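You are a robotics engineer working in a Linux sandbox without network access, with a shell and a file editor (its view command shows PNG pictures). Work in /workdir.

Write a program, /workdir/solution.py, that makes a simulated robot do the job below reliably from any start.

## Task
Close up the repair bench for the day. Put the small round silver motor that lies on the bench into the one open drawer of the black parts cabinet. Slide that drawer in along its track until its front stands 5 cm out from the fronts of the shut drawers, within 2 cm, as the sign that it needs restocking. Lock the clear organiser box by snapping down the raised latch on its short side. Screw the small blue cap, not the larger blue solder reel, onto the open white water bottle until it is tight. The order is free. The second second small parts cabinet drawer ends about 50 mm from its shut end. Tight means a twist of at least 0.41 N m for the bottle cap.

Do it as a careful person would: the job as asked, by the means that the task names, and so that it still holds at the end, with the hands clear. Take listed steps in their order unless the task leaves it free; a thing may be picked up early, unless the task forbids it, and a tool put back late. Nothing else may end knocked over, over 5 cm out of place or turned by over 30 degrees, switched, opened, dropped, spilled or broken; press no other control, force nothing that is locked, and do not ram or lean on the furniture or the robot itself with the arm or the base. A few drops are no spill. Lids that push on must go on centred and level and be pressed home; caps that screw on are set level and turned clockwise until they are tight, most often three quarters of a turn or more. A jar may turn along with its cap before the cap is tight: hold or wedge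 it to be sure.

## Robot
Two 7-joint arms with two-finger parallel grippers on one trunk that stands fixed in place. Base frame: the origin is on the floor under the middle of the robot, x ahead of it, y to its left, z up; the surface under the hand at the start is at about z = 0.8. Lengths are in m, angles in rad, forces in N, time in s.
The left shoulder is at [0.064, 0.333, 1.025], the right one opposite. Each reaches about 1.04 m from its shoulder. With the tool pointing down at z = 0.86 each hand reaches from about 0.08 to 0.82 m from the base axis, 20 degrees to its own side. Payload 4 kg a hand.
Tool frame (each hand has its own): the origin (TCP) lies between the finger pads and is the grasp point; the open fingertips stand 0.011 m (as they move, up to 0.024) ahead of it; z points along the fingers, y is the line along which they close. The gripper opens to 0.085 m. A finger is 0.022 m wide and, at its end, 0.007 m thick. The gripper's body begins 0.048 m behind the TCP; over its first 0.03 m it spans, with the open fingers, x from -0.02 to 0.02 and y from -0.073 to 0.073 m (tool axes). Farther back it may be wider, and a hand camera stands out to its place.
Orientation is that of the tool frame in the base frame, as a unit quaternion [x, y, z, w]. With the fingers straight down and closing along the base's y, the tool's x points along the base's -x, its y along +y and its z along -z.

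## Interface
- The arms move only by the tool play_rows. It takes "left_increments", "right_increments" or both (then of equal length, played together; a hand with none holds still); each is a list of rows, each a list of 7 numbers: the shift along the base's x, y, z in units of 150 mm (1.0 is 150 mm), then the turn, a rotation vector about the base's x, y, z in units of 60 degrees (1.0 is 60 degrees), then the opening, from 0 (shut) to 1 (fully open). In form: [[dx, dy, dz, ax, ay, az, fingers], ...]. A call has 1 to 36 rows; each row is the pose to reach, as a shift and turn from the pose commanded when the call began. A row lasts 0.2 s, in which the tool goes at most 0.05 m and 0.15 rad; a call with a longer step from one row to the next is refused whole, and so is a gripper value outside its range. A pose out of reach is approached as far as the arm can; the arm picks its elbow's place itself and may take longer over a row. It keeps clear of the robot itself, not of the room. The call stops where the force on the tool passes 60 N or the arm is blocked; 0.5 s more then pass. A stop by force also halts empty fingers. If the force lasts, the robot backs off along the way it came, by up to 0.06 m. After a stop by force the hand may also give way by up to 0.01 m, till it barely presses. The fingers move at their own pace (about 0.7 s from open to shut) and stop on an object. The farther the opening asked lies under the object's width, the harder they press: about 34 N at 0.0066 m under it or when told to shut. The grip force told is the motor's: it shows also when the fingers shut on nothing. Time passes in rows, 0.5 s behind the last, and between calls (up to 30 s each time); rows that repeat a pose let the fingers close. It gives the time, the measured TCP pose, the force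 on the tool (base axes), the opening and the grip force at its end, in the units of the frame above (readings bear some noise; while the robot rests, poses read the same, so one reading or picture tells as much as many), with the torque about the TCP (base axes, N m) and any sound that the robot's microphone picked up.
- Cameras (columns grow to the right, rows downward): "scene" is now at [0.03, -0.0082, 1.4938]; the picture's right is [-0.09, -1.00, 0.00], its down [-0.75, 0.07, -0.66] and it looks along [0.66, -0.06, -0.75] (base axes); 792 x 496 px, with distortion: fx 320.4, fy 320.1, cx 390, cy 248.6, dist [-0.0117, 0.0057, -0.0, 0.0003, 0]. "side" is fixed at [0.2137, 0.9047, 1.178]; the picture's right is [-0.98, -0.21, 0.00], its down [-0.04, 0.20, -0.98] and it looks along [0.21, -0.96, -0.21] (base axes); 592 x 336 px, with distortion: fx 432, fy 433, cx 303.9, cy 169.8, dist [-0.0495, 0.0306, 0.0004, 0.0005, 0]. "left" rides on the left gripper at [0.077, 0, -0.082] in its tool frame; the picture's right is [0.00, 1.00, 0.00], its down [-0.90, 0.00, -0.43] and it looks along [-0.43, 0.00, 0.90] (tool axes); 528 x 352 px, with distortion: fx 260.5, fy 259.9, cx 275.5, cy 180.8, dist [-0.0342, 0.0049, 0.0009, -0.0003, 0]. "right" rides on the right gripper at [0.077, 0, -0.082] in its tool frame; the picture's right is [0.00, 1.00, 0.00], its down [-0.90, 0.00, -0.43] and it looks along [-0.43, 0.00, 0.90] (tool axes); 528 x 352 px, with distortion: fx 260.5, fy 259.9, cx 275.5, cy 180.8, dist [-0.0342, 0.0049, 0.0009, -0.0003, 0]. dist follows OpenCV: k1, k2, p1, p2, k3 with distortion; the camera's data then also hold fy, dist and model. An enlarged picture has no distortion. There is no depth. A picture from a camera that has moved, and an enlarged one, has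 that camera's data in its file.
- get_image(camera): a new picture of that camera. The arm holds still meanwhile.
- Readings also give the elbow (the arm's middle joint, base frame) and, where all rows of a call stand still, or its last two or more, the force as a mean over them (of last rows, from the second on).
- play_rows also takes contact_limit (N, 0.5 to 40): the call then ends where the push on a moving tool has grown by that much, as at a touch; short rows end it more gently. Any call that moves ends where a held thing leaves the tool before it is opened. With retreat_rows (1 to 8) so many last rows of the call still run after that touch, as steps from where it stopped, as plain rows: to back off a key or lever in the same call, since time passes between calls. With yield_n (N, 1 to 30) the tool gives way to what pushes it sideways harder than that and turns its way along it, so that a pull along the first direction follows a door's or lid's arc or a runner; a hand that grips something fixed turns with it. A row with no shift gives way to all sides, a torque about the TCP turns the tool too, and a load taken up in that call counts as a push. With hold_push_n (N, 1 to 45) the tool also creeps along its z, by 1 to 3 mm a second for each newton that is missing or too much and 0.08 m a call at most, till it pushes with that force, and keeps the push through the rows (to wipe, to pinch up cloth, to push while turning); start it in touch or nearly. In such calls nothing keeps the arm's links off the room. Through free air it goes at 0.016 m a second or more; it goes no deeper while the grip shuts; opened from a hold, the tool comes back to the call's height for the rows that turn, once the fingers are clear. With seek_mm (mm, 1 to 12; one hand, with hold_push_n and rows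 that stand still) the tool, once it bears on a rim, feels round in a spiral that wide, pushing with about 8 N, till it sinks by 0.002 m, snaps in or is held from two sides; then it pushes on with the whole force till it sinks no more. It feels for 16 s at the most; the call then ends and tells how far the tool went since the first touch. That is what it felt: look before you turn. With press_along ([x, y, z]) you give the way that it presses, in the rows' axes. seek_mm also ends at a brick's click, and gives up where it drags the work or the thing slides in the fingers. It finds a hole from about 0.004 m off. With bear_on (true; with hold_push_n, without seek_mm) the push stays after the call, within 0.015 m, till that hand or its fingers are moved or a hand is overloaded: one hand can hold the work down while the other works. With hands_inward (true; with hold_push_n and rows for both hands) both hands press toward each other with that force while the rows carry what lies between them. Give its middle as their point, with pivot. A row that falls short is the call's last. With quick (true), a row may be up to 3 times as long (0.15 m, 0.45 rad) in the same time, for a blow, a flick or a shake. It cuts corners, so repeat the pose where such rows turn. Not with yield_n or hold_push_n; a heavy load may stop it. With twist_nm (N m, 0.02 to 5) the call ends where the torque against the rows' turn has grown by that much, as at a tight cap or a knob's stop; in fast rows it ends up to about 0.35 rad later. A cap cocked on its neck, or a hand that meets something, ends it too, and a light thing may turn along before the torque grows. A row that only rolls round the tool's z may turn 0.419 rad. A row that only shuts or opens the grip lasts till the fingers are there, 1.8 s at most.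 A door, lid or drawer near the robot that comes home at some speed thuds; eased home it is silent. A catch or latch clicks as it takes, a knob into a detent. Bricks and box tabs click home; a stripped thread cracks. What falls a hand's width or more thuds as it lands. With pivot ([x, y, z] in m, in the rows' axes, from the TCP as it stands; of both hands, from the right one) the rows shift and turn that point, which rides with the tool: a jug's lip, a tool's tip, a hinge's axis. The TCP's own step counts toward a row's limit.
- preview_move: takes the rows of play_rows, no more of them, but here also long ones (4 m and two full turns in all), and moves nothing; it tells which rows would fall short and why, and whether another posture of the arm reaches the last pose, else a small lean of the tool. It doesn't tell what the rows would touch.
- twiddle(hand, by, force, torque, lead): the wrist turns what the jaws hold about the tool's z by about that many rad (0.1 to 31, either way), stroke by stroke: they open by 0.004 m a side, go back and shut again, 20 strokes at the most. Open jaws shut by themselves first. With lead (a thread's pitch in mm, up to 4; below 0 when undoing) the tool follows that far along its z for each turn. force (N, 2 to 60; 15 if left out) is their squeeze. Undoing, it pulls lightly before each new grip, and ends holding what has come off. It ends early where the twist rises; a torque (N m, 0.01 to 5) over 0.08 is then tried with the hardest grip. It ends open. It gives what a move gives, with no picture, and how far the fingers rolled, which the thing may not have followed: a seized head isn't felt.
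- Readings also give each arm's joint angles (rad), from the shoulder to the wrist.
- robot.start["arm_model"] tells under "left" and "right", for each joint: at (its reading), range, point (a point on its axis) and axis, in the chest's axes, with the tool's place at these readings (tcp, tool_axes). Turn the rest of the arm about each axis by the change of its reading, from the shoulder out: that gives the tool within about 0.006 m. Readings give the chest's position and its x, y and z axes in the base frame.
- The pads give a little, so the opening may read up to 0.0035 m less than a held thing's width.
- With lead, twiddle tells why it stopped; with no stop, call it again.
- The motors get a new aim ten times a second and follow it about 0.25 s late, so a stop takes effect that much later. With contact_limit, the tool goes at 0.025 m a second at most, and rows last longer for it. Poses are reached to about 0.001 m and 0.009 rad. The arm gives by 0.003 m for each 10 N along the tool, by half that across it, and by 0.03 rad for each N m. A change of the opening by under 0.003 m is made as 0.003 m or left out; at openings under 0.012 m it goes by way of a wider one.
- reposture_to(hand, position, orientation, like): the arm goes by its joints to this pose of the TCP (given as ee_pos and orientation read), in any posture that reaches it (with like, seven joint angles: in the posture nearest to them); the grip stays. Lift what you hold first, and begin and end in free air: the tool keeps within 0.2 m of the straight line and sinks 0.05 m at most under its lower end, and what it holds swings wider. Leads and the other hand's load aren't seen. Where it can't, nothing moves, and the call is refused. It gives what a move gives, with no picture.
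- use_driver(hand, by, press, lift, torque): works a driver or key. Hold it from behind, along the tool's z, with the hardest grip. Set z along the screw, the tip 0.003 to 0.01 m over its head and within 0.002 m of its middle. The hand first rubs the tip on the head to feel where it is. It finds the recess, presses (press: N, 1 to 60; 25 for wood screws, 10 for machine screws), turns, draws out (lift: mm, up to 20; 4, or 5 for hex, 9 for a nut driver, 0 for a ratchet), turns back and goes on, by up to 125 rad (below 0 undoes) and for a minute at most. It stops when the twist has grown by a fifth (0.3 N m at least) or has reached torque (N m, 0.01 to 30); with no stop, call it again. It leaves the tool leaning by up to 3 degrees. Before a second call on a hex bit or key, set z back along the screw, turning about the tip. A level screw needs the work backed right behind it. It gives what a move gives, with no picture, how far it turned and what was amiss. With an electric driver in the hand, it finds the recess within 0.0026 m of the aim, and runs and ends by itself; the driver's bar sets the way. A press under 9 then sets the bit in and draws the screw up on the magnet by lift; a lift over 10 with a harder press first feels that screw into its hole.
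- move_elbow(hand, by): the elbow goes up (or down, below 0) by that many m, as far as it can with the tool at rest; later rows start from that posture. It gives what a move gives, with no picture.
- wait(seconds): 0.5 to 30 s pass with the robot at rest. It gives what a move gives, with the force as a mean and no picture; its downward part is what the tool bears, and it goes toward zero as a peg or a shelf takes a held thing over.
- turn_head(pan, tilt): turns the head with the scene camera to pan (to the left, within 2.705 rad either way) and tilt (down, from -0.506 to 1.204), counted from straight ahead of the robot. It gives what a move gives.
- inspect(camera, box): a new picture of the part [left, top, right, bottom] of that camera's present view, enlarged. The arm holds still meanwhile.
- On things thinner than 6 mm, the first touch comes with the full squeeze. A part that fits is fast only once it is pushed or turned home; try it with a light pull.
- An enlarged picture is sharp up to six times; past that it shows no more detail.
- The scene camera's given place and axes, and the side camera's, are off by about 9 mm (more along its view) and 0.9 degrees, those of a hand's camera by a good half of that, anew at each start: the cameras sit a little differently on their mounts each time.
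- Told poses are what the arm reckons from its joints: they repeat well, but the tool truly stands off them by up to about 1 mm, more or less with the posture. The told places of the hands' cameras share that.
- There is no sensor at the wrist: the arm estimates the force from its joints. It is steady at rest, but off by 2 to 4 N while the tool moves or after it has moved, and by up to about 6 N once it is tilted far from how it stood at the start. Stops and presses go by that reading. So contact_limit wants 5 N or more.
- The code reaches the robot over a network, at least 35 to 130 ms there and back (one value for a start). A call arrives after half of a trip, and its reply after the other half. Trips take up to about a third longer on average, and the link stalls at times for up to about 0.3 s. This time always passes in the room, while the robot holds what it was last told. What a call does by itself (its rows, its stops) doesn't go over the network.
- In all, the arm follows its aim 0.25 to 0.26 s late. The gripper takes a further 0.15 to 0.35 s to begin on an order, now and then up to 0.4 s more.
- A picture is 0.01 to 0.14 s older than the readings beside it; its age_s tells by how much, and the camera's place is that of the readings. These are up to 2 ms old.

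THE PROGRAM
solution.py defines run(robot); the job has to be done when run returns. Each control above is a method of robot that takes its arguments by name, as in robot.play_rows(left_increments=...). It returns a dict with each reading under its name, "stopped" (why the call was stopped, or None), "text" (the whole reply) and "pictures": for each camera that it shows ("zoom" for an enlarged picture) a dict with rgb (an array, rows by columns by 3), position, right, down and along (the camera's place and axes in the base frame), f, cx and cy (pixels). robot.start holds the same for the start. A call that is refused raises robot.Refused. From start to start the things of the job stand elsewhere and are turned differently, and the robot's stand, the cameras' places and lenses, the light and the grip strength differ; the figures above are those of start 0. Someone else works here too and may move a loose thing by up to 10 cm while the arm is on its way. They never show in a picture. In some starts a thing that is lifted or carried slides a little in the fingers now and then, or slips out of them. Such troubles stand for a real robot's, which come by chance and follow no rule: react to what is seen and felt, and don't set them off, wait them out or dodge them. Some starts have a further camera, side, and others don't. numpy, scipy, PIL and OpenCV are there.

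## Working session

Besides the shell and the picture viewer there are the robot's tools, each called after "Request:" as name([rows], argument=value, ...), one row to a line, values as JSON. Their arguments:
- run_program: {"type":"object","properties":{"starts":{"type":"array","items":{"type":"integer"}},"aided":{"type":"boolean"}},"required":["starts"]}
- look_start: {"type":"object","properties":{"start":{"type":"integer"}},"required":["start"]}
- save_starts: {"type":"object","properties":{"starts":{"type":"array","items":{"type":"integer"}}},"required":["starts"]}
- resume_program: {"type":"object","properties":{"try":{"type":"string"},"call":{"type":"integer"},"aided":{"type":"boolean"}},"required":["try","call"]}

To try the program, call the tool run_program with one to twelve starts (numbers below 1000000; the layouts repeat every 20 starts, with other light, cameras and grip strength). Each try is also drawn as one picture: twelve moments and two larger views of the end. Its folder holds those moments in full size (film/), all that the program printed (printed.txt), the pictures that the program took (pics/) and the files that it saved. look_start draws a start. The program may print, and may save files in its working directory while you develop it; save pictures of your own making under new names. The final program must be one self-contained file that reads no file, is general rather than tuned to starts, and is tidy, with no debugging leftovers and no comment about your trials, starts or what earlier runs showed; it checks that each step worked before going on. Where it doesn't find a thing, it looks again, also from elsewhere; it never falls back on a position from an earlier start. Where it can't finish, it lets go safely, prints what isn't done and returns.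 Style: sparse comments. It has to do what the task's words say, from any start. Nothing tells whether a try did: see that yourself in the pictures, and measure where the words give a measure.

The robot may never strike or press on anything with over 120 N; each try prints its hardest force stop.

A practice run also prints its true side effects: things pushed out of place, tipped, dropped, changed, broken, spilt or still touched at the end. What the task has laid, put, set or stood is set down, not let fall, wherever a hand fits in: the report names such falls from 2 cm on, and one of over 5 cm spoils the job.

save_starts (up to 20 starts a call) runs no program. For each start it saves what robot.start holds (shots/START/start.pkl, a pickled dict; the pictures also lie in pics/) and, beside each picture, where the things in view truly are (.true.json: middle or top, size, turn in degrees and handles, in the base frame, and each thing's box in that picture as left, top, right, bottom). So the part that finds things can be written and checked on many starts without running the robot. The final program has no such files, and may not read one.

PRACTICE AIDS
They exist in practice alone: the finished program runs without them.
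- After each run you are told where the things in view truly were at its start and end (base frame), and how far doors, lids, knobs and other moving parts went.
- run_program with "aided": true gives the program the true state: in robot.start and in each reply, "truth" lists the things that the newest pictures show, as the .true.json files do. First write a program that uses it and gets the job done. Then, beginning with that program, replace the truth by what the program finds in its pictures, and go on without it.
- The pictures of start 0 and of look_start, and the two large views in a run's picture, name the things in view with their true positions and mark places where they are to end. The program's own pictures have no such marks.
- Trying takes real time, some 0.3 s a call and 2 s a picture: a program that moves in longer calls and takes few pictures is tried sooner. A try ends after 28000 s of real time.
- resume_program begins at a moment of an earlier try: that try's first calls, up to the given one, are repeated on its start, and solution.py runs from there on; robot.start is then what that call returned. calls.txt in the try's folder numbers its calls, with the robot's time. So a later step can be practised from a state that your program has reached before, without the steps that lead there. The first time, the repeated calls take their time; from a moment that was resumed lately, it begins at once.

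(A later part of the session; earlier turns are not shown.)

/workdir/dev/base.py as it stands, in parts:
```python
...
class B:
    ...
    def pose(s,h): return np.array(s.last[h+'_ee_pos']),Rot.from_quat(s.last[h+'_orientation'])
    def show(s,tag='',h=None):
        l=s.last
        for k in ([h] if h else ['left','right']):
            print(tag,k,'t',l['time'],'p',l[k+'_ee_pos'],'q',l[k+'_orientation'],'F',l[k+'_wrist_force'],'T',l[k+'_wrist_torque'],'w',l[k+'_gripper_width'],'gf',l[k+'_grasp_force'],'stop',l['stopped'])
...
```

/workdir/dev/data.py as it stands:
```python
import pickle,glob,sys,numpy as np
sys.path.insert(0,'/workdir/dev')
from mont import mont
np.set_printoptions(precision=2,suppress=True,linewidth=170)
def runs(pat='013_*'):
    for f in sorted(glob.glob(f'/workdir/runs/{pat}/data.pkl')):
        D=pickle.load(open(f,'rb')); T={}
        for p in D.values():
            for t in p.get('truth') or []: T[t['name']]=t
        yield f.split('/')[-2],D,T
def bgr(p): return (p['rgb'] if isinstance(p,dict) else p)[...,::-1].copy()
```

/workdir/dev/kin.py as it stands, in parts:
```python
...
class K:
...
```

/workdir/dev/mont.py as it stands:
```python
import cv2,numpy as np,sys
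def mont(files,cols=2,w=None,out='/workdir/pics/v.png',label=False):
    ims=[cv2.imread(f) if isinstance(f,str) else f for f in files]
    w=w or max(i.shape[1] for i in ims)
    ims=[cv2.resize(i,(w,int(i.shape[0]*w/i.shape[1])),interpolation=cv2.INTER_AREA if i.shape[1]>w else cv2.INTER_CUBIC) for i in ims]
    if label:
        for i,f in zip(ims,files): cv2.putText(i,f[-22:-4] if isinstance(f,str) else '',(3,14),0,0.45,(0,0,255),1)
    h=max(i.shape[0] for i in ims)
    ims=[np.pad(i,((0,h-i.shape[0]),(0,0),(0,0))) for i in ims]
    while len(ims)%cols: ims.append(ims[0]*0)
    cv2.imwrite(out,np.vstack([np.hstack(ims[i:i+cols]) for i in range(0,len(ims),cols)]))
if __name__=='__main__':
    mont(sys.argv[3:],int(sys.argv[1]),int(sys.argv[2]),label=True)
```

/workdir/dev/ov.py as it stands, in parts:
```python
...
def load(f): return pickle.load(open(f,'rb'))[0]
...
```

```bash
cd /workdir/dev; mkdir -p old; mv cam.py arm.py see.py t_*.py base.py ov.py collect*.py kin.py old/; cat > p1.py <<'E'
"""Closes up the repair bench: locks the box, stores the motor, sets the drawer and caps the bottle."""
import collections
import itertools

import cv2
import numpy as np
from scipy.optimize import least_squares
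from scipy.spatial.transform import Rotation as Rot

UP = np.array([0.0, 0.0, 1.0])
OPEN = 0.085
CAMERA_AT, CAMERA_ALONG = np.array([0.077, 0, -0.082]), np.array([-0.43, 0, 0.903])
FREE_AIR = 0.34  # over the bench; a hand travels at this height or above
HOVER = 0.09  # over a thing, for the last look at it

# Sizes of the things; heights count from the bench.
MOTOR_R = 0.010
CAP_R, CAP_H = 0.0167, 0.016
BOTTLE_R, SHOULDER_Z, RING_R, RING_Z, RIM_Z, CAPPED_Z = 0.043, 0.168, 0.017, 0.210, 0.228, 0.232
LID_L, LID_W, LID_Z = 0.118, 0.076, 0.046  # half length and half width
LABEL_W, FLOOR_UNDER_LABEL, PULL_UNDER_LABEL, PULL_OUT = 0.064, 0.046, 0.014, 0.008

DRAWER_OUT = 0.05
TWIST = 0.6  # N m, with a margin over the 0.41 that counts as tight

Found = collections.namedtuple("Found", "score at yaw")
Drawer = collections.namedtuple("Drawer", "label inward out")
Thing = collections.namedtuple("Thing", "name see level step enough")


class Trouble(Exception):
    """A step did not go as it should."""


# ---------------------------------------------------------------- geometry

def heading(angle):
    return np.array([np.cos(angle), np.sin(angle), 0.0])


def bearing(v):
    return np.arctan2(v[1], v[0])


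def apart(a, b):
    return np.hypot(a[0] - b[0], a[1] - b[1])


def at_height(p, z):
    return np.array([p[0], p[1], z])


def floats(values):
    return [float(v) for v in values]


def groups(items, near):
    result = []
    for item in items:
        group = next((g for g in result if near(g[0], item)), None)
        if group is None:
            result.append([item])
        else:
            group.append(item)
    return result


def attitude(yaw, lean=0.0, toward=None):
    """Fingers down with the camera on the side `yaw`, then leant to point `toward` a bearing."""
    axis = np.cross(heading(yaw if toward is None else toward), UP)
    return Rot.from_rotvec(lean * axis) * Rot.from_rotvec(yaw * UP) * Rot.from_quat([1, 0, 0, 0])


def tip_reach(width):
    """How far the fingertips stand ahead of the TCP at this opening."""
    return np.sqrt(0.0575 ** 2 - (width / 2 - 0.0057) ** 2) - 0.0332


def hand_balls(p, R, width):
    """The hand and wrist as balls: their middles and radii."""
    tip, half = tip_reach(width), width / 2
    balls = [(0.08, 0, -0.094, 0.024), (-0.036, 0, -0.098, 0.024), (0, 0, -0.09, 0.039), (0, 0, -0.125, 0.041)]
    balls += [(0, 0, -z, 0.046) for z in (0.16, 0.2, 0.24)] + [(0, 0, -z, 0.06) for z in (0.27, 0.31)]
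    for s in (-1, 1):
        balls += [(0, s * (half + 0.004), tip - 0.012, 0.012), (0, s * (half + 0.018), tip - 0.048, 0.018),
                  (0, s * 0.054, -0.064, 0.019), (0.062, s * 0.028, -0.147, 0.024)]
    balls = np.array(balls)
    return p + R.apply(balls[:, :3]), balls[:, 3]


def camera_pose(target, R, distance):
    """The tool's pose that has `target` in the middle of its camera's picture."""
    return target - R.apply(CAMERA_ALONG * distance + CAMERA_AT), R


# ---------------------------------------------------------------- cameras

class View:
    """A picture with its camera's data, corrected by the error of the camera's mount."""

    def __init__(self, data, mount):
        self.rgb = np.ascontiguousarray(data["rgb"])
        self.size = np.array(self.rgb.shape[1::-1])
        self.K = np.array([[data["f"], 0, data["cx"]], [0, data.get("fy", data["f"]), data["cy"]], [0, 0, 1]])
        self.dist = np.array(data.get("dist", np.zeros(5)), float)
        axes = Rot.from_matrix(np.array([data["right"], data["down"], data["along"]]).T)
        self.pos = data["position"] + axes.apply(mount[:3])
        self.R = (axes * Rot.from_rotvec(mount[3:])).as_matrix()

    def project(self, points):
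        d = (points - self.pos) @ self.R
        xy = d[..., :2] / np.maximum(d[..., 2:], 1e-3)
        r2 = np.minimum((xy ** 2).sum(-1, keepdims=True), 3)
        k1, k2, p1, p2 = self.dist[:4]
        xy = xy * (1 + k1 * r2 + k2 * r2 ** 2 + 2 * (xy @ [p2, p1])[..., None]) + r2 * [p2, p1]
        return xy * np.diag(self.K)[:2] + self.K[:2, 2]

    def rays(self, pixels):
        xy = cv2.undistortPoints(np.asarray(pixels, float).reshape(-1, 1, 2), self.K, self.dist)[:, 0]
        d = np.c_[xy, np.ones(len(xy))] @ self.R.T
        return d / np.linalg.norm(d, axis=1, keepdims=True)

    def on_level(self, pixels, z):
        d = self.rays(pixels)
        return self.pos + d * (z - self.pos[2]) / d[:, 2:]


def meet(pa, da, pb, db):
    """Where pairs of rays come nearest, and by what angle they miss each other."""
    n = np.cross(da, db)
    nn = np.maximum((n * n).sum(-1), 1e-9)
    s = (np.cross(pb - pa, db) * n).sum(-1) / nn
    t = (np.cross(pb - pa, da) * n).sum(-1) / nn
    miss = (n @ (pb - pa)) / np.sqrt(nn) / np.hypot(s, t)
    return (pa + da * s[..., None] + pb + db * t[..., None]) / 2, np.where((s > 0.05) & (t > 0.05), miss, 1.0)


def calibrate(pictures):
    """The mount's error and the bench's height, from pictures that one hand took in several poses."""
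    sift = cv2.SIFT_create(2500, contrastThreshold=0.008)
    found = [sift.detectAndCompute(cv2.cvtColor(p["rgb"], cv2.COLOR_RGB2GRAY), None) for p in pictures]
    pixels = [cv2.KeyPoint_convert(keys) - 0.25 for keys, _ in found]  # SIFT's doubling shifts them
    pairs = []
    for i, j in itertools.combinations(range(len(pictures)), 2):
        matches = cv2.BFMatcher().knnMatch(found[i][1], found[j][1], k=2)
        good = np.array([(a.queryIdx, a.trainIdx) for a, b in matches if a.distance < 0.75 * b.distance])
        if len(good) >= 8:
            pairs.append((i, j, pixels[i][good[:, 0]], pixels[j][good[:, 1]]))
    if len(pairs) < 3:
        raise Trouble("a hand's camera saw too little to be calibrated")

    def cross(mount):
        v = [View(p, mount) for p in pictures]
        met = [meet(v[i].pos, v[i].rays(a), v[j].pos, v[j].rays(b)) for i, j, a, b in pairs]
        return np.hstack([m[0][:, 2] for m in met]), np.hstack([m[1] for m in met])

    def gaps(x):
        v = [View(p, x[:6]) for p in pictures]
        return np.vstack([v[i].on_level(a, x[6]) - v[j].on_level(b, x[6]) for i, j, a, b in pairs])[:, :2]

    mount = np.zeros(6)
    for scale in (0.008, 0.002):
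        mount = least_squares(lambda m: np.r_[cross(m)[1] / scale, m / 0.02], mount, loss="cauchy", x_scale=0.005).x
    heights, miss = cross(mount)
    heights = heights[np.abs(miss) < 0.003]
    x = np.r_[mount, max(heights, key=lambda z: np.sum(np.abs(heights - z) < 0.0015))]
    for limit in (0.003, 0.0015):
        flat = np.linalg.norm(gaps(x), axis=1) < limit
        x = least_squares(lambda x: gaps(x)[flat].ravel() / 0.0003, x, loss="cauchy", x_scale=0.005).x
    return x[:6], x[6]


E
cat > p2.py <<'E'
# ---------------------------------------------------------------- seeing

def ramp(values, low, high):
    return np.clip((values - low) / (high - low), 0, 1).astype(np.float32)


def blueness(rgb):
    return ramp(np.log((rgb[..., 2] + 10.0) / (rgb[..., 0] + 10.0)), 0.12, 0.42)


def block(near, far, half):
    return lambda u, v: (near <= u) & (u <= far) & (np.abs(v) <= half)


def ring(inner, outer, at=0.0):
    return lambda u, v: (inner <= np.hypot(u - at, v)) & (np.hypot(u - at, v) <= outer)


def without(shape, hole):
    return lambda u, v: shape(u, v) & ~hole(u, v)


class Plan:
    """Views laid out on one level as seen from above, with cues that hardly depend on the light."""

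    def __init__(self, views, middle, half, step, skip=()):
        lines = [np.arange(-h, h, step) for h in np.broadcast_to(half, 2)]
        self.step, self.grid = step, np.stack(np.meshgrid(*lines, [0.0]), -1)[:, :, 0] + middle
        rgb = np.zeros(self.grid.shape, np.uint8)
        for view in views:
            cv2.remap(view.rgb, view.project(self.grid).astype(np.float32), None, cv2.INTER_LINEAR, rgb, cv2.BORDER_TRANSPARENT)
        self.allowed = seen = rgb.any(axis=2)
        if not seen.any():
            raise Trouble("a place to look at was out of the camera's view")
        for place in skip:
            self.allowed = self.allowed & (self.distances(place) > 0.04)
        log = np.log(rgb + np.float32(10))
        light, warmth = log.mean(axis=2), log[..., 0] - log[..., 2]
        self.light = light - np.median(light[seen])
        self.warmth = np.where(seen, warmth - np.percentile(warmth[seen], 60), 0)
        self.blue = blueness(rgb) * (rgb[..., 2] > rgb[..., 1])
        self.grey = ramp(self.warmth, -0.04, -0.14) * ramp(self.warmth, -0.5, -0.35)
        self.brass = ramp(self.warmth, 0.05, 0.3)
        self.bare = ramp(np.abs(self.warmth), 0.12, 0.07) * ramp(self.light, -1.0, -0.7)

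    def distances(self, place):
        return np.linalg.norm((self.grid - place)[..., :2], axis=2)

    def match(self, parts, reach, yaws=(0.0,)):
        """Where the cues, each averaged over its part of a shape, have the largest weighted product."""
        n = int(reach / self.step)
        x, y = np.meshgrid(*[np.arange(-n, n + 1) * self.step] * 2)
        best = Found(-1, None, None)
        for yaw in yaws:
            score = self.allowed[n:-n, n:-n]
            for cue, part, weight in parts:
                mask = part(x * np.cos(yaw) + y * np.sin(yaw), y * np.cos(yaw) - x * np.sin(yaw)).astype(np.float32)
                score = score * np.abs(cv2.matchTemplate(cue, mask / mask.sum(), cv2.TM_CCORR)) ** weight
            if score.max() > best.score:
                best = Found(score.max(), self.grid[n:, n:][np.unravel_index(score.argmax(), score.shape)], yaw)
        return best


def see_motor(plan):
    """A grey can with a brass weight before it; the yaw points to the weight."""
    parts = [(plan.grey, block(-0.007, 0.007, 0.009), 1), (plan.brass, block(0.0125, 0.0175, 0.0065), 0.5),
             (plan.bare, ring(0.017, 0.022, 0.004), 3)]
    return plan.match(parts, 0.027, np.arange(0, 2 * np.pi, min(0.2, 150 * plan.step)))


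def see_cap(plan):
    """A blue disc that is smaller than the solder reel."""
    return plan.match([(plan.blue, ring(0, CAP_R), 1), (1 - plan.blue, ring(0.022, 0.026), 2)], 0.027)


def see_neck(plan):
    """The thin blue collar of the open bottle, on its white shoulder."""
    halves = [lambda u, v, a=a: ring(0.0143, RING_R)(u, v) & (u * np.cos(a) + v * np.sin(a) > 0.004)
              for a in np.arange(4) * np.pi / 2]
    white = ramp(plan.light, -0.1, 0.15) * (1 - plan.blue)
    parts = [(plan.blue, half, 0.25) for half in halves] + [(1 - plan.blue, ring(0, 0.013), 3), (white, ring(0.019, 0.03), 1)]
    return plan.match(parts, 0.031)


def see_lid(plan):
    """The clear box: a grey rectangle with a bright outline."""
    def lid(margin):
        return block(-LID_L - margin, LID_L + margin, LID_W + margin)

    lines = ramp(cv2.morphologyEx(plan.light, cv2.MORPH_TOPHAT, np.ones((5, 5))), 0.04, 0.15)
    parts = [(lines, without(lid(0.002), lid(-0.002)), 1), (plan.grey, lid(0), 1), (plan.bare, without(lid(0.02), lid(0.008)), 1)]
    return plan.match(parts, 0.17, np.arange(0, np.pi, 0.025))


def see_latch(views, hinge, yaw):
    """The raised latch: a pale flap with bare bench round it. Its place is that of its hinge."""
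    plan = Plan(views, hinge, 0.06, 0.0005)
    pale, flap = ramp(plan.warmth, -0.03, -0.08), block(0.002, 0.022, 0.018)
    parts = [(pale, flap, 1), (1 - pale, block(0.0235, 0.029, 0.018), 1), (1 - pale, without(block(0.008, 0.022, 0.025), flap), 1)]
    found = plan.match(parts, 0.04, [yaw])
    return found if found.score > 0.6 else None


MOTOR = Thing("motor", see_motor, MOTOR_R, 0.0013, 0.25)
CAP = Thing("cap", see_cap, CAP_H / 2, 0.0013, 0.75)
NECK = Thing("bottle's neck", see_neck, RING_Z, 0.0012, 0.1)
CAPPED = Thing("capped bottle", see_cap, CAPPED_Z - CAP_H / 2, 0.0013, 0.4)
BOX = Thing("organiser box", see_lid, LID_Z, 0.002, 0.15)


def fit_circle(views, guess, side):
    """A level circle through the far (side 1) or near (-1) edge of the blue patch at `guess`.

    Gives its middle and radius; several views also give its height."""
    edges = []
    for view in views:
        mask = (cv2.GaussianBlur(blueness(view.rgb), None, 0.8) > 0.5).astype(np.uint8)
        contours = [c[:, 0] for c in cv2.findContours(mask, cv2.RETR_EXTERNAL, cv2.CHAIN_APPROX_NONE)[0] if len(c) > 40]
        contours = [c for c in contours if apart(view.on_level(c, guess[2]).mean(axis=0), guess) < RING_R]
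        if not contours:
            raise Trouble("a blue edge was not where it had been seen")
        points = np.vstack(contours)
        hull = cv2.convexHull(points)
        edges.append(points[[cv2.pointPolygonTest(hull, floats(p), True) < 1.5 for p in points]])

    def offsets(x):
        z = x[3] if len(views) > 1 else guess[2]
        return np.vstack([view.on_level(edge, z)[:, :2] - x[:2] for view, edge in zip(views, edges)])

    away = np.vstack([np.tile(side * heading(bearing(guess - view.pos))[:2], (len(edge), 1)) for view, edge in zip(views, edges)])
    x = np.array([guess[0], guess[1], CAP_R, guess[2]])
    for scale in (0.001, 0.0002):
        used = (offsets(x) * away).sum(axis=1) > -0.002
        if used.sum() < 20:
            raise Trouble("too little of a blue edge was in sight")
        fit = least_squares(lambda x: np.linalg.norm(offsets(x)[used], axis=1) - x[2], x, loss="cauchy", f_scale=scale, x_scale=0.001)
        x = fit.x
    if np.median(np.abs(fit.fun)) > 0.0004 or abs(x[2] - CAP_R) > 0.002:
        raise Trouble("a blue edge is not the circle it should be")
    return x[[0, 1, 3]], x[2]


def see_labels(view):
    """Rays to the middles of pale, wide patches with writing on them, and how far off their width puts them."""
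    grey, found = cv2.cvtColor(view.rgb, cv2.COLOR_RGB2GRAY), []
    for level in range(240, 80, -6):
        mask = (grey > level).astype(np.uint8)
        for contour in cv2.findContours(mask, cv2.RETR_CCOMP, cv2.CHAIN_APPROX_SIMPLE)[0]:
            short, long = sorted(cv2.minAreaRect(contour)[1])
            if 25 < long and 3.2 * short < long < 9 * short and cv2.contourArea(contour) > 0.72 * long * short:
                inside = cv2.fillConvexPoly(np.zeros_like(mask), cv2.convexHull(contour), 1) > 0
                if 0.45 < mask[inside].mean() < 0.95:
                    found.append((*np.argwhere(inside).mean(axis=0)[::-1], inside.sum() / (short + 1)))
    labels = []
    for group in groups(found, lambda a, b: apart(a, b) < 5):
        if len(group) > 2:
            u, v, width = np.median(group, axis=0)
            ray = view.rays([u, v])[0]
            labels.append((ray, LABEL_W * view.K[0, 0] / width / (ray @ view.R[:, 2])))
    return labels


def see_cabinet(views):
    """Roughly where the labels crowd, or None."""
    points = [view.pos + ray * far for view in views for ray, far in see_labels(view)]
    crowds = [[q for q in points if np.linalg.norm(q - p) < 0.2] for p in points]
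    crowd = max(crowds, key=len, default=[])
    return np.median(crowd, axis=0) if len(crowd) >= 4 else None


def see_drawer(views):
    """The drawer whose label stands out from the plane of the other labels, or None."""
    seen, points = [(view.pos, ray, far) for view in views for ray, far in see_labels(view)], []
    for (pa, a, far_a), (pb, b, far_b) in itertools.combinations(seen, 2):
        if np.linalg.norm(pa - pb) > 0.05:
            point, miss = meet(pa, a, pb, b)
            sizes = np.linalg.norm([point - pa, point - pb], axis=1) / [far_a, far_b]
            if abs(miss) < 0.006 and np.all(np.abs(sizes - 1) < 0.15):
                points.append(point)
    labels = np.array([np.median(g, axis=0) for g in groups(points, lambda a, b: np.linalg.norm(a - b) < 0.015) if len(g) > 1])
    planes = [labels[np.abs((labels - a) @ heading(bearing(b - a) + np.pi / 2)) < 0.006]
              for a, b in itertools.combinations(labels, 2) if apart(a, b) > 0.15]
    shut = max(planes, key=len, default=[])
    if len(shut) < 4:
        return None
    middle = shut.mean(axis=0)
    inward = np.r_[np.linalg.svd((shut - middle)[:, :2])[2][1], 0]
    inward *= np.sign(inward @ (middle - views[0].pos))
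    out = (middle - labels) @ inward
    return Drawer(labels[out.argmax()], inward, out.max()) if out.max() > 0.015 else None


E
cat > p3.py <<'E'
# ---------------------------------------------------------------- moving

class Arm:
    def __init__(self, rig, name):
        self.rig, self.name, self.side = rig, name, 1 if name == "left" else -1
        model, chest = rig.last["arm_model"][name], np.array(rig.last["chest position"])
        self.at, self.range = np.array(model["at"]), np.array(model["range"])
        self.points, self.axes = np.array(model["point"]) + chest, np.array(model["axis"])
        self.tcp, self.tool = np.array(model["tcp"]) + chest, np.array(model["tool_axes"]).T
        self.shoulder = self.points[1]
        self.opening = OPEN
        self.taken_at = None  # the pose in which the hand took what it carries

    def read(self, what):
        return self.rig.last[f"{self.name}_{what}"]

    @property
    def p(self):
        return np.array(self.read("ee_pos"))

    @property
    def R(self):
        return Rot.from_quat(self.read("orientation"))

    @property
    def width(self):
        return self.read("gripper_width")

    def outward(self, p):
        return bearing(p - self.shoulder)

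    def forward(self, q):
        R, t, points, axes = np.eye(3), np.zeros(3), [], []
        turns = Rot.from_rotvec(self.axes * (q - self.at)[:, None]).as_matrix()
        for turn, point, axis in zip(turns, self.points, self.axes):
            points.append(R @ point + t)
            axes.append(R @ axis)
            t, R = t + R @ (point - turn @ point), R @ turn
        return R @ self.tcp + t, R @ self.tool, np.array(points), np.array(axes)

    def posture(self, p, R):
        """Joint angles with the elbow up for this pose, and how far they keep from their limits."""
        q = np.array([-self.side * self.outward(p - R.apply([0, 0, 0.31])), 0.5, 0, 1.4, 0, 1.2, 0])
        free = [0, 1, 3, 4, 5, 6]
        for _ in range(60):
            tcp, tool, points, axes = self.forward(q)
            error = np.r_[p - tcp, 0.3 * (R * Rot.from_matrix(tool).inv()).as_rotvec()]
            if np.linalg.norm(error) < 1e-3:
                if q[5] < 0:
                    q[4:] = q[4] + np.pi, -q[5], q[6] + np.pi
                q = (q + np.pi) % (2 * np.pi) - np.pi
                return q, min(*(q - self.range[:, 0]), *(self.range[:, 1] - q), q[3] - 0.2)
            J = np.c_[np.cross(axes, tcp - points), 0.3 * axes].T[:, free]
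            step = np.linalg.solve(J.T @ J + 1e-4 * np.eye(6), J.T @ error)
            q[free] += step * min(1, 0.4 / np.abs(step).max())
        return q, -1

    def ease(self, p, R):
        """The least room in the joints on the way down to this pose."""
        return min(self.posture(p, R)[1], self.posture(self.rig.above(p), R)[1])

    def play(self, steps, **options):
        """Steps are (shift, turn) from the present pose."""
        rows = [floats([*shift / 0.15, *turn / (np.pi / 3), min(1, self.opening / OPEN)]) for shift, turn in steps]
        return self.rig.call("play_rows", **{f"{self.name}_increments": rows}, **options)

    def grip(self, opening):
        self.opening = opening
        self.play([(np.zeros(3), np.zeros(3))] * 3)

    def slide(self, p, R=None, speed=0.2, **options):
        """A straight move that may be stopped; gives the reply."""
        R = self.R if R is None else R
        while True:
            shift, turn = p - self.p, (R * self.R.inv()).as_rotvec()
            n = int(max(np.linalg.norm(shift) / (0.2 * speed), np.linalg.norm(turn) / 0.14)) + 1
            steps = [(shift * i / n, turn * i / n) for i in range(1, min(n, 35) + 1)]
            reply = self.play(steps + steps[-1:], **options)
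            if n <= 35 or reply["stopped"] or np.linalg.norm(p - self.p) > np.linalg.norm(shift):
                return reply

    def move(self, p, R=None, **options):
        """A straight move that has to arrive."""
        self.slide(p, R, **options)
        if np.linalg.norm(p - self.p) > 0.004:
            raise Trouble(f"the {self.name} hand was stopped on its way")

    def roll(self, angle, **options):
        """Turns clockwise as seen from above, by 3.6 rad at most."""
        n = int(abs(angle) / 0.1) + 1
        return self.play([(np.zeros(3), -UP * angle * i / n) for i in range(1, min(n, 36) + 1)], **options)

    def rise(self):
        if self.p[2] < self.rig.above(self.p)[2] - 0.02:
            self.move(self.rig.above(self.p))

    def travel(self, p, R):
        """To a pose by way of the free air above the bench."""
        high = self.rig.above(p)
        q, room = self.posture(high, R)
        if room < 0.05:
            raise Trouble(f"a place is out of the {self.name} arm's reach")
        self.rise()
        if np.linalg.norm(high - self.p) > 0.003 or (R * self.R.inv()).magnitude() > 0.02:
            self.rig.call("reposture_to", hand=self.name, position=floats(high), orientation=floats(R.as_quat()), like=floats(q))
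        self.move(p, R)

    def park(self):
        self.travel(np.array([0.36, 0.58 * self.side, self.rig.bench + FREE_AIR]), attitude(0.7 * self.side))

    def take(self, p, R, width):
        """Goes down to `p`, grips a thing of about this width and lifts it a little."""
        self.move(p, R, contact_limit=10)
        self.grip(0)
        self.taken_at = self.p, self.R
        self.move(p + 0.02 * UP, R, speed=0.05)
        self.check_load(width)

    def check_load(self, width):
        if abs(self.width - width) > 0.004:
            raise Trouble(f"the {self.name} hand does not hold what it should")

    def release(self, margin=0.016):
        self.grip(self.width + margin)
        self.taken_at = None

    def set_down(self, p, R):
        """Lowers the load from just over `p` until it stands, and lets go."""
        self.move(p + 0.02 * UP, R)
        self.slide(p - 0.0005 * UP, R, contact_limit=6)
        self.release()

    def let_go(self):
        """Puts back what the hand carries, and leaves it open in free air."""
        if self.taken_at is not None and self.width > 0.004:
            p, R = self.taken_at
            if apart(p, self.p) > 0.01:
                self.travel(p + 0.02 * UP, R)
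            self.set_down(p, R)
        elif self.opening == 0 and self.width > 0.004:
            self.release()
        self.taken_at = None
        self.rise()
        if self.opening < OPEN:
            self.grip(OPEN)


class Rig:
    """The robot, and what it has seen of the bench."""

    def __init__(self, robot):
        self.robot, self.last = robot, robot.start
        self.left, self.right = Arm(self, "left"), Arm(self, "right")
        self.mounts = {camera: np.zeros(6) for camera in ("left", "right", "scene")}
        self.bench = 0.8
        self.overview = self.bottle = self.drawer = None

    def call(self, name, **arguments):
        try:
            self.last = getattr(self.robot, name)(**arguments)
        except self.robot.Refused as refusal:
            raise Trouble(f"a move was refused: {refusal}") from refusal
        return self.last

    def above(self, p):
        return at_height(p, max(p[2], self.bench + FREE_AIR))

    def picture(self, camera):
        return self.robot.get_image(camera=camera)["pictures"][camera]

    def enlarged(self, camera, corner, span):
        box = [int(v) for v in (*corner, *(corner + span))]
        return View(self.robot.inspect(camera=camera, box=box)["pictures"]["zoom"], self.mounts[camera])

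    def look(self, arm, at, half):
        """The hand camera's whole picture, and an enlargement that reaches `half` to each side of `at`."""
        whole = View(self.picture(arm.name), self.mounts[arm.name])
        share = 2 * half * whole.K[0, 0] / np.linalg.norm(at - whole.pos) / whole.size[1]
        span = whole.size * np.clip(share, 1 / 6, 0.9)
        return [whole, self.enlarged(arm.name, np.clip(whole.project(at) - span / 2, 0, whole.size - span), span)]

    def scan(self, camera, n):
        """The whole picture and its n by n enlarged parts."""
        whole = View(self.picture(camera), self.mounts[camera])
        span = whole.size * 1.1 / n
        corners = itertools.product(*[np.linspace(0, room, n) for room in whole.size - span])
        return [whole] + [self.enlarged(camera, np.array(corner), span) for corner in corners]

    def overhead(self, arm, p):
        """Looks down on a place from high up, as steeply as the arm allows."""
        lean = np.clip(1.5 * (apart(p, arm.shoulder) - 0.1), 0, 0.44)
        arm.travel(*camera_pose(at_height(p, self.bench + 0.05), attitude(arm.outward(p), lean), 0.45))

    def surveys(self, arm):
        """Views of the bench: the head's last ones, new ones, and then the hand's from several places."""
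        if self.overview is not None:
            yield self.overview
        self.left.park()
        self.right.park()
        self.call("turn_head", pan=0.0, tilt=0.85)
        self.overview = self.scan("scene", 3)
        yield self.overview
        for x, y in ((0.4, 0.0), (0.35, 0.3), (0.55, 0.25), (0.55, -0.05), (0.35, -0.2)):
            self.overhead(arm, np.array([x, y * arm.side, 0]))
            yield self.scan(arm.name, 2)

    def spot(self, thing, views, near, half, step=None, skip=()):
        found = thing.see(Plan(views, at_height(near, self.bench + thing.level), half, step or thing.step, skip))
        return found if found.score > thing.enough else None

    def locate(self, arm, thing, half=0.15):
        """Finds a thing and confirms it from above; gives the find and the views of it."""
        wrong = []
        for survey in self.surveys(arm):
            for _ in range(2):
                guess = self.spot(thing, survey, (0.5, 0), (0.42, 0.75), skip=wrong)
                if guess is None:
                    break
                try:
                    self.overhead(arm, guess.at)
                except Trouble:
                    wrong.append(guess.at)
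                    continue
                views = self.look(arm, guess.at, min(half, 0.17))
                self.note_bottle(views, guess.at)
                found = self.spot(thing, views, guess.at, half)
                if found is not None and found.score > 1.3 * thing.enough:
                    return found, views
                wrong.append(guess.at)
        raise Trouble(f"the {thing.name} was not found")

    def note_bottle(self, views, near):
        found = self.spot(NECK, views, near, 0.25)
        if found is not None and found.score > 1.8 * NECK.enough:
            self.bottle = found.at

    def clearance(self, p, R, width):
        """The gap between the hand and the bottle."""
        if self.bottle is None:
            return np.inf
        middles, radii = hand_balls(p, R, width)
        lows = middles[:, 2] - radii / 2 - self.bench
        bottle = np.interp(lows, [SHOULDER_Z, RING_Z, RIM_Z + 0.02, RIM_Z + 0.1], [BOTTLE_R, RING_R, RING_R, -0.1])
        return np.min(np.linalg.norm((middles - self.bottle)[:, :2], axis=1) - radii - bottle)

    def roomiest(self, arm, poses, width):
        """The first of the poses that is in reach and well clear of the bottle, or else the clearest."""
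        gaps = [min(self.clearance(p, R, width), 0.012) for p, R in poses]
        for i in np.argsort(np.negative(gaps), kind="stable"):
            if gaps[i] > 0.003 and arm.ease(*poses[i]) > 0.15:
                return poses[i]
        raise Trouble(f"there is no room for the {arm.name} hand")

    def grasp_pose(self, middle, R, width):
        """The pose that has `middle` between the pads and the fingertips just off the bench."""
        tips = R.apply([(x, y * (w / 2 + 0.007), tip_reach(w)) for x in (-0.011, 0.011) for y in (-1, 1) for w in (width, width + 0.016)])
        along = R.apply(UP)
        return middle + along * (self.bench + 0.003 - tips[:, 2].min() - middle[2]) / along[2], R

    def grasp_poses(self, middle, yaws, width):
        """Upright grasps, then those that lean away from the bottle."""
        toward = 0 if self.bottle is None else bearing(self.bottle - middle)
        return [self.grasp_pose(middle, attitude(yaw, lean, toward), width) for lean in (0, 0.12, 0.24, 0.36) for yaw in yaws]


E
cat > p4.py <<'E'
# ---------------------------------------------------------------- the steps

def get_ready(rig):
    """Calibrates both hand cameras and finds the bottle, which the hands have to keep clear of."""
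    heights = []
    for arm, other in ((rig.left, rig.right), (rig.right, rig.left)):
        other.park()
        pictures = [rig.robot.start["pictures"][arm.name]]
        for x, y, yaw, lean, toward in ((0.55, 0.15, -2.1, 0, 0), (0.6, 0.05, -1.0, 0.5, 0), (0.6, 0.1, 0.1, 0.65, -0.7),
                                        (0.55, 0.2, 1.2, 0.4, 0.6), (0.62, 0.1, 0.2, 0.9, 0.1)):
            R = attitude(yaw * arm.side, lean, toward * arm.side)
            distance = (FREE_AIR + R.apply(CAMERA_AT)[2]) / -R.apply(CAMERA_ALONG)[2]
            arm.travel(*camera_pose(np.array([x, y * arm.side, rig.bench]), R, distance))
            pictures.append(rig.picture(arm.name))
        rig.mounts[arm.name], height = calibrate(pictures)
        heights.append(height)
    rig.bench = np.mean(heights)
    rig.bottle = rig.locate(rig.left, NECK)[0].at


def lock_box(rig):
    arm = rig.left
    rig.right.park()
    lid, views = rig.locate(arm, BOX, 0.29)
    ends = [see_latch(views, lid.at + heading(yaw) * (LID_L + 0.003), yaw) for yaw in (lid.yaw, lid.yaw + np.pi)]
    latch = max(filter(None, ends), key=lambda end: end.score, default=None)
    if latch is None:
        raise Trouble("no raised latch is in sight")
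    hover = 0.07 * UP
    over_flap = 0.023 * heading(latch.yaw)
    attitudes = [attitude(latch.yaw + np.pi + turn) for turn in (0, 0.3, -0.3, 0.6, -0.6)]
    p, R = rig.roomiest(arm, [(latch.at + over_flap, R) for R in attitudes], 0)
    arm.grip(0)
    arm.travel(p + hover, R)
    for press in range(4):
        latch = see_latch(rig.look(arm, latch.at, 0.06), latch.at, latch.yaw)
        if latch is None:
            break
        p = latch.at + over_flap - 0.001 * press * heading(latch.yaw)
        arm.move(p + 0.04 * UP, R)
        reply = arm.slide(p - 0.003 * press * UP, R, contact_limit=15)
        arm.move(p + hover, R)
        if "click" in str(reply.get("heard")):
            break
    rig.overhead(arm, lid.at)
    arm.grip(OPEN)
    views = rig.look(arm, lid.at, 0.17)
    if apart(rig.spot(BOX, views, lid.at, 0.29) .at, lid.at) > 0.01 or see_latch(views, p - over_flap, bearing(over_flap)):
        raise Trouble("the latch is not seen to be down")


def find_drawer(rig):
    """Measures the open drawer from three places before the cabinet."""
    arm = rig.right
    rig.left.park()

    def measure(target, facing):
        views = []
        for turn, lean, height in ((-0.4, 1.1, 0.36), (0, 1.25, 0.34), (0.2, 1.05, 0.4)):
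            R = attitude(facing + 0.6 * turn, lean)
            arm.travel(at_height(target - 0.3 * heading(facing + turn), rig.bench + height), R)
            views.append(rig.look(arm, target, 0.15)[1])
        return see_drawer(views)

    drawer = rig.drawer and measure(rig.drawer.label + rig.drawer.inward * rig.drawer.out / 2, bearing(rig.drawer.inward))
    surveys = rig.surveys(arm)
    while drawer is None:
        survey = next(surveys, None)
        if survey is None:
            raise Trouble("the open drawer was not found")
        cabinet = see_cabinet(survey)
        if cabinet is not None:
            drawer = measure(cabinet, arm.outward(cabinet))
    rig.drawer = drawer
    return drawer


def pick_motor(rig):
    arm, width = rig.right, 2 * MOTOR_R
    motor = rig.locate(arm, MOTOR)[0]
    p, R = rig.roomiest(arm, rig.grasp_poses(motor.at, [motor.yaw, motor.yaw + np.pi], width), width + 0.016)
    arm.travel(p + 0.07 * UP, R)
    near = rig.spot(MOTOR, rig.look(arm, motor.at, 0.04), motor.at, 0.045, step=0.0004)
    if near is None or apart(near.at, motor.at) > 0.012 or np.cos(near.yaw - motor.yaw) < 0.9:
        raise Trouble("the motor is no longer where it was")
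    arm.grip(width + 0.016)
    p, R = rig.grasp_pose(near.at, Rot.from_rotvec(np.sin(near.yaw - motor.yaw) * UP) * R, width)
    arm.move(p + 0.03 * UP, R)
    arm.take(p, R, width)
    return arm.taken_at[0][2] - rig.bench


def store_motor(rig):
    arm = rig.right
    drawer = find_drawer(rig)
    R = attitude(bearing(drawer.inward), 0.44)
    place = drawer.label + 0.052 * drawer.inward - FLOOR_UNDER_LABEL * UP
    grasp_height = pick_motor(rig)
    arm.travel(place + 0.1 * UP, R)
    arm.check_load(2 * MOTOR_R)
    arm.slide(place + (grasp_height + 0.002) * UP, R, contact_limit=6)
    arm.check_load(2 * MOTOR_R)
    arm.release(0.006)
    arm.move(place + 0.1 * UP, R, speed=0.05)
    arm.grip(OPEN)
    rig.look(arm, place, 0.07)
    arm.rise()
    rig.look(arm, place, 0.07)


def set_drawer(rig):
    arm = rig.right
    for _ in range(3):
        drawer = find_drawer(rig)
        excess = drawer.out - DRAWER_OUT
        if excess < 0.008:
            break
        R = attitude(bearing(drawer.inward), 1.2)
        touch = drawer.label - PULL_UNDER_LABEL * UP - PULL_OUT * drawer.inward - R.apply([0, 0, tip_reach(0)])
        before = touch - 0.025 * drawer.inward
        arm.grip(0)
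        arm.travel(before, R)
        arm.slide(touch + excess * drawer.inward, R, contact_limit=25)
        arm.move(before, R)
        arm.let_go()
    if abs(drawer.out - DRAWER_OUT) > 0.016:
        raise Trouble(f"the drawer stands {drawer.out * 100:.1f} cm out")


def wound_back(arm, p):
    """Fingers down over `p`, with the wrist at the start of its clockwise range."""
    return attitude(arm.outward(p) + 2.6)


def centre_on_neck(rig):
    """Measures the neck from opposite sides, which also shows what is left of the camera's error."""
    arm = rig.left
    neck, views = rig.locate(arm, NECK)[0].at, []
    for turn in (np.pi, 0):
        arm.travel(neck + HOVER * UP, Rot.from_rotvec(-turn * UP) * wound_back(arm, neck))
        views.append(rig.look(arm, neck, 0.03)[1])
    neck = fit_circle(views, neck, -1)[0]
    error = neck - fit_circle(views[1:], neck, -1)[0]
    if np.linalg.norm(error) > 0.004 or abs(neck[2] - rig.bench - RING_Z) > 0.008:
        raise Trouble("the bottle moved while it was measured")
    rig.mounts[arm.name][:3] += error @ views[1].R
    rig.bottle = neck


def pick_cap(rig):
    arm, width = rig.left, 2 * CAP_R
    cap = rig.locate(arm, CAP)[0]
    yaws = arm.outward(cap.at) + np.array(sorted(np.arange(-2.4, 2.5, 0.2), key=lambda a: abs(a - 1.0)))
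    p, R = rig.roomiest(arm, rig.grasp_poses(cap.at, yaws, width), width + 0.016)
    top = at_height(cap.at, rig.bench + CAP_H)
    arm.travel(p + (HOVER - 0.01) * UP, R)
    top, radius = fit_circle(rig.look(arm, top, 0.03)[1:], top, 1)
    arm.grip(width + 0.016)
    p, R = rig.grasp_pose(top - CAP_H / 2 * UP, R, width)
    arm.move(p + 0.03 * UP, R)
    arm.take(p, R, width)
    return arm.taken_at[0][2] - rig.bench


def start_cap(rig):
    """Sets the cap on the neck and runs it on a little."""
    arm = rig.left
    rig.right.park()
    centre_on_neck(rig)
    grasp_height = pick_cap(rig)
    R = wound_back(arm, rig.bottle)
    arm.travel(rig.bottle + HOVER * UP, R)
    arm.check_load(2 * CAP_R)
    rig.bottle = fit_circle(rig.look(arm, rig.bottle, 0.03)[1:], rig.bottle, -1)[0]
    held = arm.p - (grasp_height - CAP_H) * UP
    fit_circle(rig.look(arm, held, 0.03)[1:], held, 1)
    on_rim = at_height(rig.bottle, rig.bench + RIM_Z + grasp_height)
    arm.move(on_rim + 0.01 * UP, R, speed=0.1)
    arm.slide(on_rim - 0.011 * UP, R, contact_limit=6)
    arm.roll(2.4, hold_push_n=8)
    arm.check_load(2 * CAP_R)
    if arm.p[2] > on_rim[2] - 0.007:
        raise Trouble("the cap did not go down on the neck")
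    rig.bottle = arm.p
    arm.release()
    arm.let_go()


def hold_bottle(rig):
    """Takes the bottle by its shoulder with the level right hand, while the left one watches."""
    arm, watcher = rig.right, rig.left
    hold = at_height(rig.bottle, rig.bench + SHOULDER_Z)
    side = max(arm.outward(hold) + np.arange(0.3, 1.35, 0.1),
               key=lambda a: min(arm.ease(hold, attitude(a - np.pi, np.pi / 2, a)), 0.5))
    R = attitude(side - np.pi, np.pi / 2, side)
    watcher.travel(hold + 0.15 * heading(side) + 0.22 * UP, attitude(side))
    arm.travel(hold + 0.23 * UP, R)
    capped = rig.spot(CAPPED, rig.look(watcher, hold + 0.06 * UP, 0.08), hold, 0.15)
    if capped is None:
        raise Trouble("the cap is not seen on the bottle")
    top = capped.at + CAP_H / 2 * UP
    rig.bottle = fit_circle(rig.look(watcher, top, 0.04)[1:], top, 1)[0]
    if apart(rig.bottle, hold) > 0.02:
        raise Trouble("the bottle is no longer where it was")
    hold = at_height(rig.bottle, hold[2])
    arm.move(hold + 0.23 * UP, R)
    arm.move(hold + 0.06 * UP, R, speed=0.12)
    arm.slide(hold, R, contact_limit=10)
    arm.grip(0)
    if arm.p[2] > hold[2] + 0.008 or arm.width < 0.07:
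        raise Trouble("the right hand did not get hold of the bottle")


def tighten_cap(rig):
    arm = rig.left
    hold_bottle(rig)
    top = at_height(rig.bottle, rig.bench + CAPPED_Z)
    R = wound_back(arm, top)
    arm.travel(top + HOVER * UP, R)
    top = fit_circle(rig.look(arm, top, 0.035)[1:], top, 1)[0]
    arm.grip(2 * CAP_R + 0.016)
    arm.move(top + 0.03 * UP, R)
    arm.move(top + 0.009 * UP, R, contact_limit=10)
    arm.grip(0)
    arm.check_load(2 * CAP_R)
    slack = rig.call("wait", seconds=0.5)["left_wrist_torque"][2]
    arm.roll(3.5, twist_nm=0.4, hold_push_n=5)
    for _ in range(12):
        if rig.call("wait", seconds=0.5)["left_wrist_torque"][2] - slack > TWIST:
            break
        arm.roll(0.06)
    arm.release()
    rig.call("wait", seconds=0.5)
    arm.let_go()
    arm.park()
    rig.right.let_go()


def attempt(rig, step, tries):
    """Runs a step, afresh after each trouble; gives the last trouble, or None when it is done."""
    for _ in range(tries):
        try:
            step(rig)
            return None
        except Trouble as trouble:
            last = trouble
        for arm in (rig.left, rig.right):
            arm.let_go()
    return last


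def run(robot):
    rig = Rig(robot)
    for step in (get_ready, lock_box, store_motor, set_drawer, start_cap, tighten_cap):
        trouble = attempt(rig, step, 2)
        if trouble:
            print(f"Not done: {step.__name__}: {trouble}")
    rig.left.park()
    rig.right.park()
E
cat > wrap.py <<'E'


# ======== development logging
import traceback as _tb
np.set_printoptions(precision=4, suppress=True, linewidth=200)
_T = {}
def _note(r):
    for t in r.get("truth") or []: _T[t["name"]] = t
    return r
_call = Rig.call
_n = [0]
def _lcall(self, name, **kw):
    r = _call(self, name, **kw); _n[0] += 1
    h = kw.get("hand") or ("right" if "right_increments" in kw else "left")
    opts = {k: v for k, v in kw.items() if k in ("contact_limit", "hold_push_n", "twist_nm", "seek_mm")}
    if opts or r["stopped"] or r.get("heard") or name == "wait" or globals().get("VERBOSE"):
        print(f"   t={r['time']:.0f} {name[:5]} {h[0]} {opts} p={np.array(r[h+'_ee_pos'])} w={r[h+'_gripper_width']} F={r[h+'_wrist_force']} Tz={r[h+'_wrist_torque'][2]} q7={r[h+'_joint angles'][6]}", r.get("heard") or "", (r["stopped"] or "")[:90])
    return r
Rig.call = _lcall
def _wrap(owner, name, show):
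    f = owner[name] if isinstance(owner, dict) else getattr(owner, name)
    def g(*a, **k):
        r = f(*a, **k); s = show(r, a, k)
        if s: print("  ", name, s)
        return r
    g.__name__ = name
    owner.__setitem__(name, g) if isinstance(owner, dict) else setattr(owner, name, g)
_G = globals()
_match = Plan.match
_last = [None]
def _lmatch(self, *a, **k):
    _last[0] = _match(self, *a, **k); return _last[0]
Plan.match = _lmatch
_wrap(Rig, "spot", lambda r, a, k: f"{a[1].name} {_last[0].score:.2f} {_last[0].at} yaw {_last[0].yaw:.2f}" + ("" if r else " NO"))
_wrap(_G, "see_latch", lambda r, a, k: f"{_last[0].score:.2f} {_last[0].at}")
_wrap(_G, "fit_circle", lambda r, a, k: f"{r[0]} r={r[1]:.4f} guess {a[1]}")
_wrap(_G, "see_cabinet", lambda r, a, k: f"{r}")
_wrap(_G, "see_drawer", lambda r, a, k: f"{r}")
_wrap(_G, "calibrate", lambda r, a, k: f"{r[0]} {r[1]:.4f}")
_wrap(Rig, "roomiest", lambda r, a, k: f"{r[0]} z {r[1].apply(UP)} x {r[1].apply([1,0,0])} gap {a[0].clearance(*r, a[3]):.3f}")
_attempt = attempt
def attempt(rig, step, tries):
    def logged(rig):
        print("STEP", step.__name__, "t=%.0f" % rig.last["time"])
        try: return step(rig)
        except Trouble as t:
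            print("TROUBLE", t, [f"{f.name}:{f.lineno}" for f in _tb.extract_tb(t.__traceback__)][1:]); raise
    logged.__name__ = step.__name__
    return _attempt(rig, logged, tries)
E
cat > build.sh <<'E'
#!/bin/bash
cd /workdir/dev; cat p1.py p2.py p3.py p4.py > main.py
if [ "$1" = clean ]; then cp main.py ../solution.py; else cat main.py wrap.py $@ > ../solution.py; fi
python -m py_compile ../solution.py && wc -l main.py
E
chmod +x build.sh; ./build.sh
cat > t_cab.py <<'E'
from data import *
from main import *
for n,D,T in runs():
    c=np.array(T['second second small parts cabinet drawer']['centre'])
    m,z=calibrate([D['rightc%d'%i] for i in range(6)])
    print(n,z,see_cabinet([View(D[k],np.zeros(6)) for k in ['scene']+['s%d'%i for i in range(6)]])-c, see_drawer([View(D['cab%dz'%i],m) for i in range(3)]))
E
timeout 200 python t_cab.py
```

```text
888 main.py
013_start20 0.8014911100307529 [ 0.05 -0.08  0.03] Drawer(label=array([ 0.71, -0.28,  1.  ]), inward=array([1.  , 0.01, 0.  ]), out=np.float64(0.1247866346659722))
013_start22 0.8015296030364623 [ 0.02 -0.08 -0.01] Drawer(label=array([ 0.76, -0.23,  1.  ]), inward=array([1.  , 0.01, 0.  ]), out=np.float64(0.12295759868109772))
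013_start23 0.8025251660997278 [ 0.02 -0.05  0.  ] Drawer(label=array([ 0.76, -0.28,  1.  ]), inward=array([1., 0., 0.]), out=np.float64(0.12462804428850596))
013_start25 0.7996805399731367 [ 0.02 -0.03 -0.02] Drawer(label=array([ 0.71, -0.28,  1.  ]), inward=array([1., 0., 0.]), out=np.float64(0.12541267732020478))
013_start27 0.8006702917694921 [ 0.04 -0.06 -0.04] Drawer(label=array([ 0.76, -0.28,  1.  ]), inward=array([1., 0., 0.]), out=np.float64(0.1247315039748612))
013_start29 0.8009213331688384 [ 0.03 -0.07  0.04] None
013_start31 0.8002001589796208 [0.01 0.01 0.02] Drawer(label=array([ 0.76, -0.33,  1.01]), inward=array([1., 0., 0.]), out=np.float64(0.12335407856473657))
013_start34 0.7971375554689278 [ 0.05 -0.08  0.02] Drawer(label=array([ 0.71, -0.28,  1.  ]), inward=array([1.  , 0.01, 0.  ]), out=np.float64(0.1271665670134486))
013_start39 0.7988275124354881 [ 0.02 -0.09 -0.04] Drawer(label=array([ 0.76, -0.28,  1.  ]), inward=array([1.  , 0.01, 0.  ]), out=np.float64(0.12585541734060998))
```

```bash
cd /workdir/dev; cat > t_cab2.py <<'E'
from data import *
from main import *
C=pickle.load(open('cal.pkl','rb')); ims=[]
for n,D,T in runs():
    vs=[View(D['cab%dz'%i],C[n,'right'][0]) for i in range(3)]
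    L=[see_labels(v) for v in vs]; print(n,[len(l) for l in L])
    if n[-2:] in('29','34'):
        for v,l in zip(vs,L):
            im=bgr(v.rgb)
            for r,f in l:
                u=v.project(v.pos+r).astype(int); cv2.circle(im,tuple(u),4,(0,0,255),2); cv2.putText(im,'%.2f'%f,tuple(u+5),0,0.5,(0,255,255),1)
            ims.append(im)
mont(ims,3,528)
E
python t_cab2.py
```

```text
013_start20 [13, 12, 11]
013_start22 [11, 11, 11]
013_start23 [12, 12, 11]
013_start25 [12, 12, 12]
013_start27 [11, 10, 14]
013_start29 [10, 14, 9]
013_start31 [10, 12, 12]
013_start34 [11, 12, 12]
013_start39 [12, 11, 11]
```

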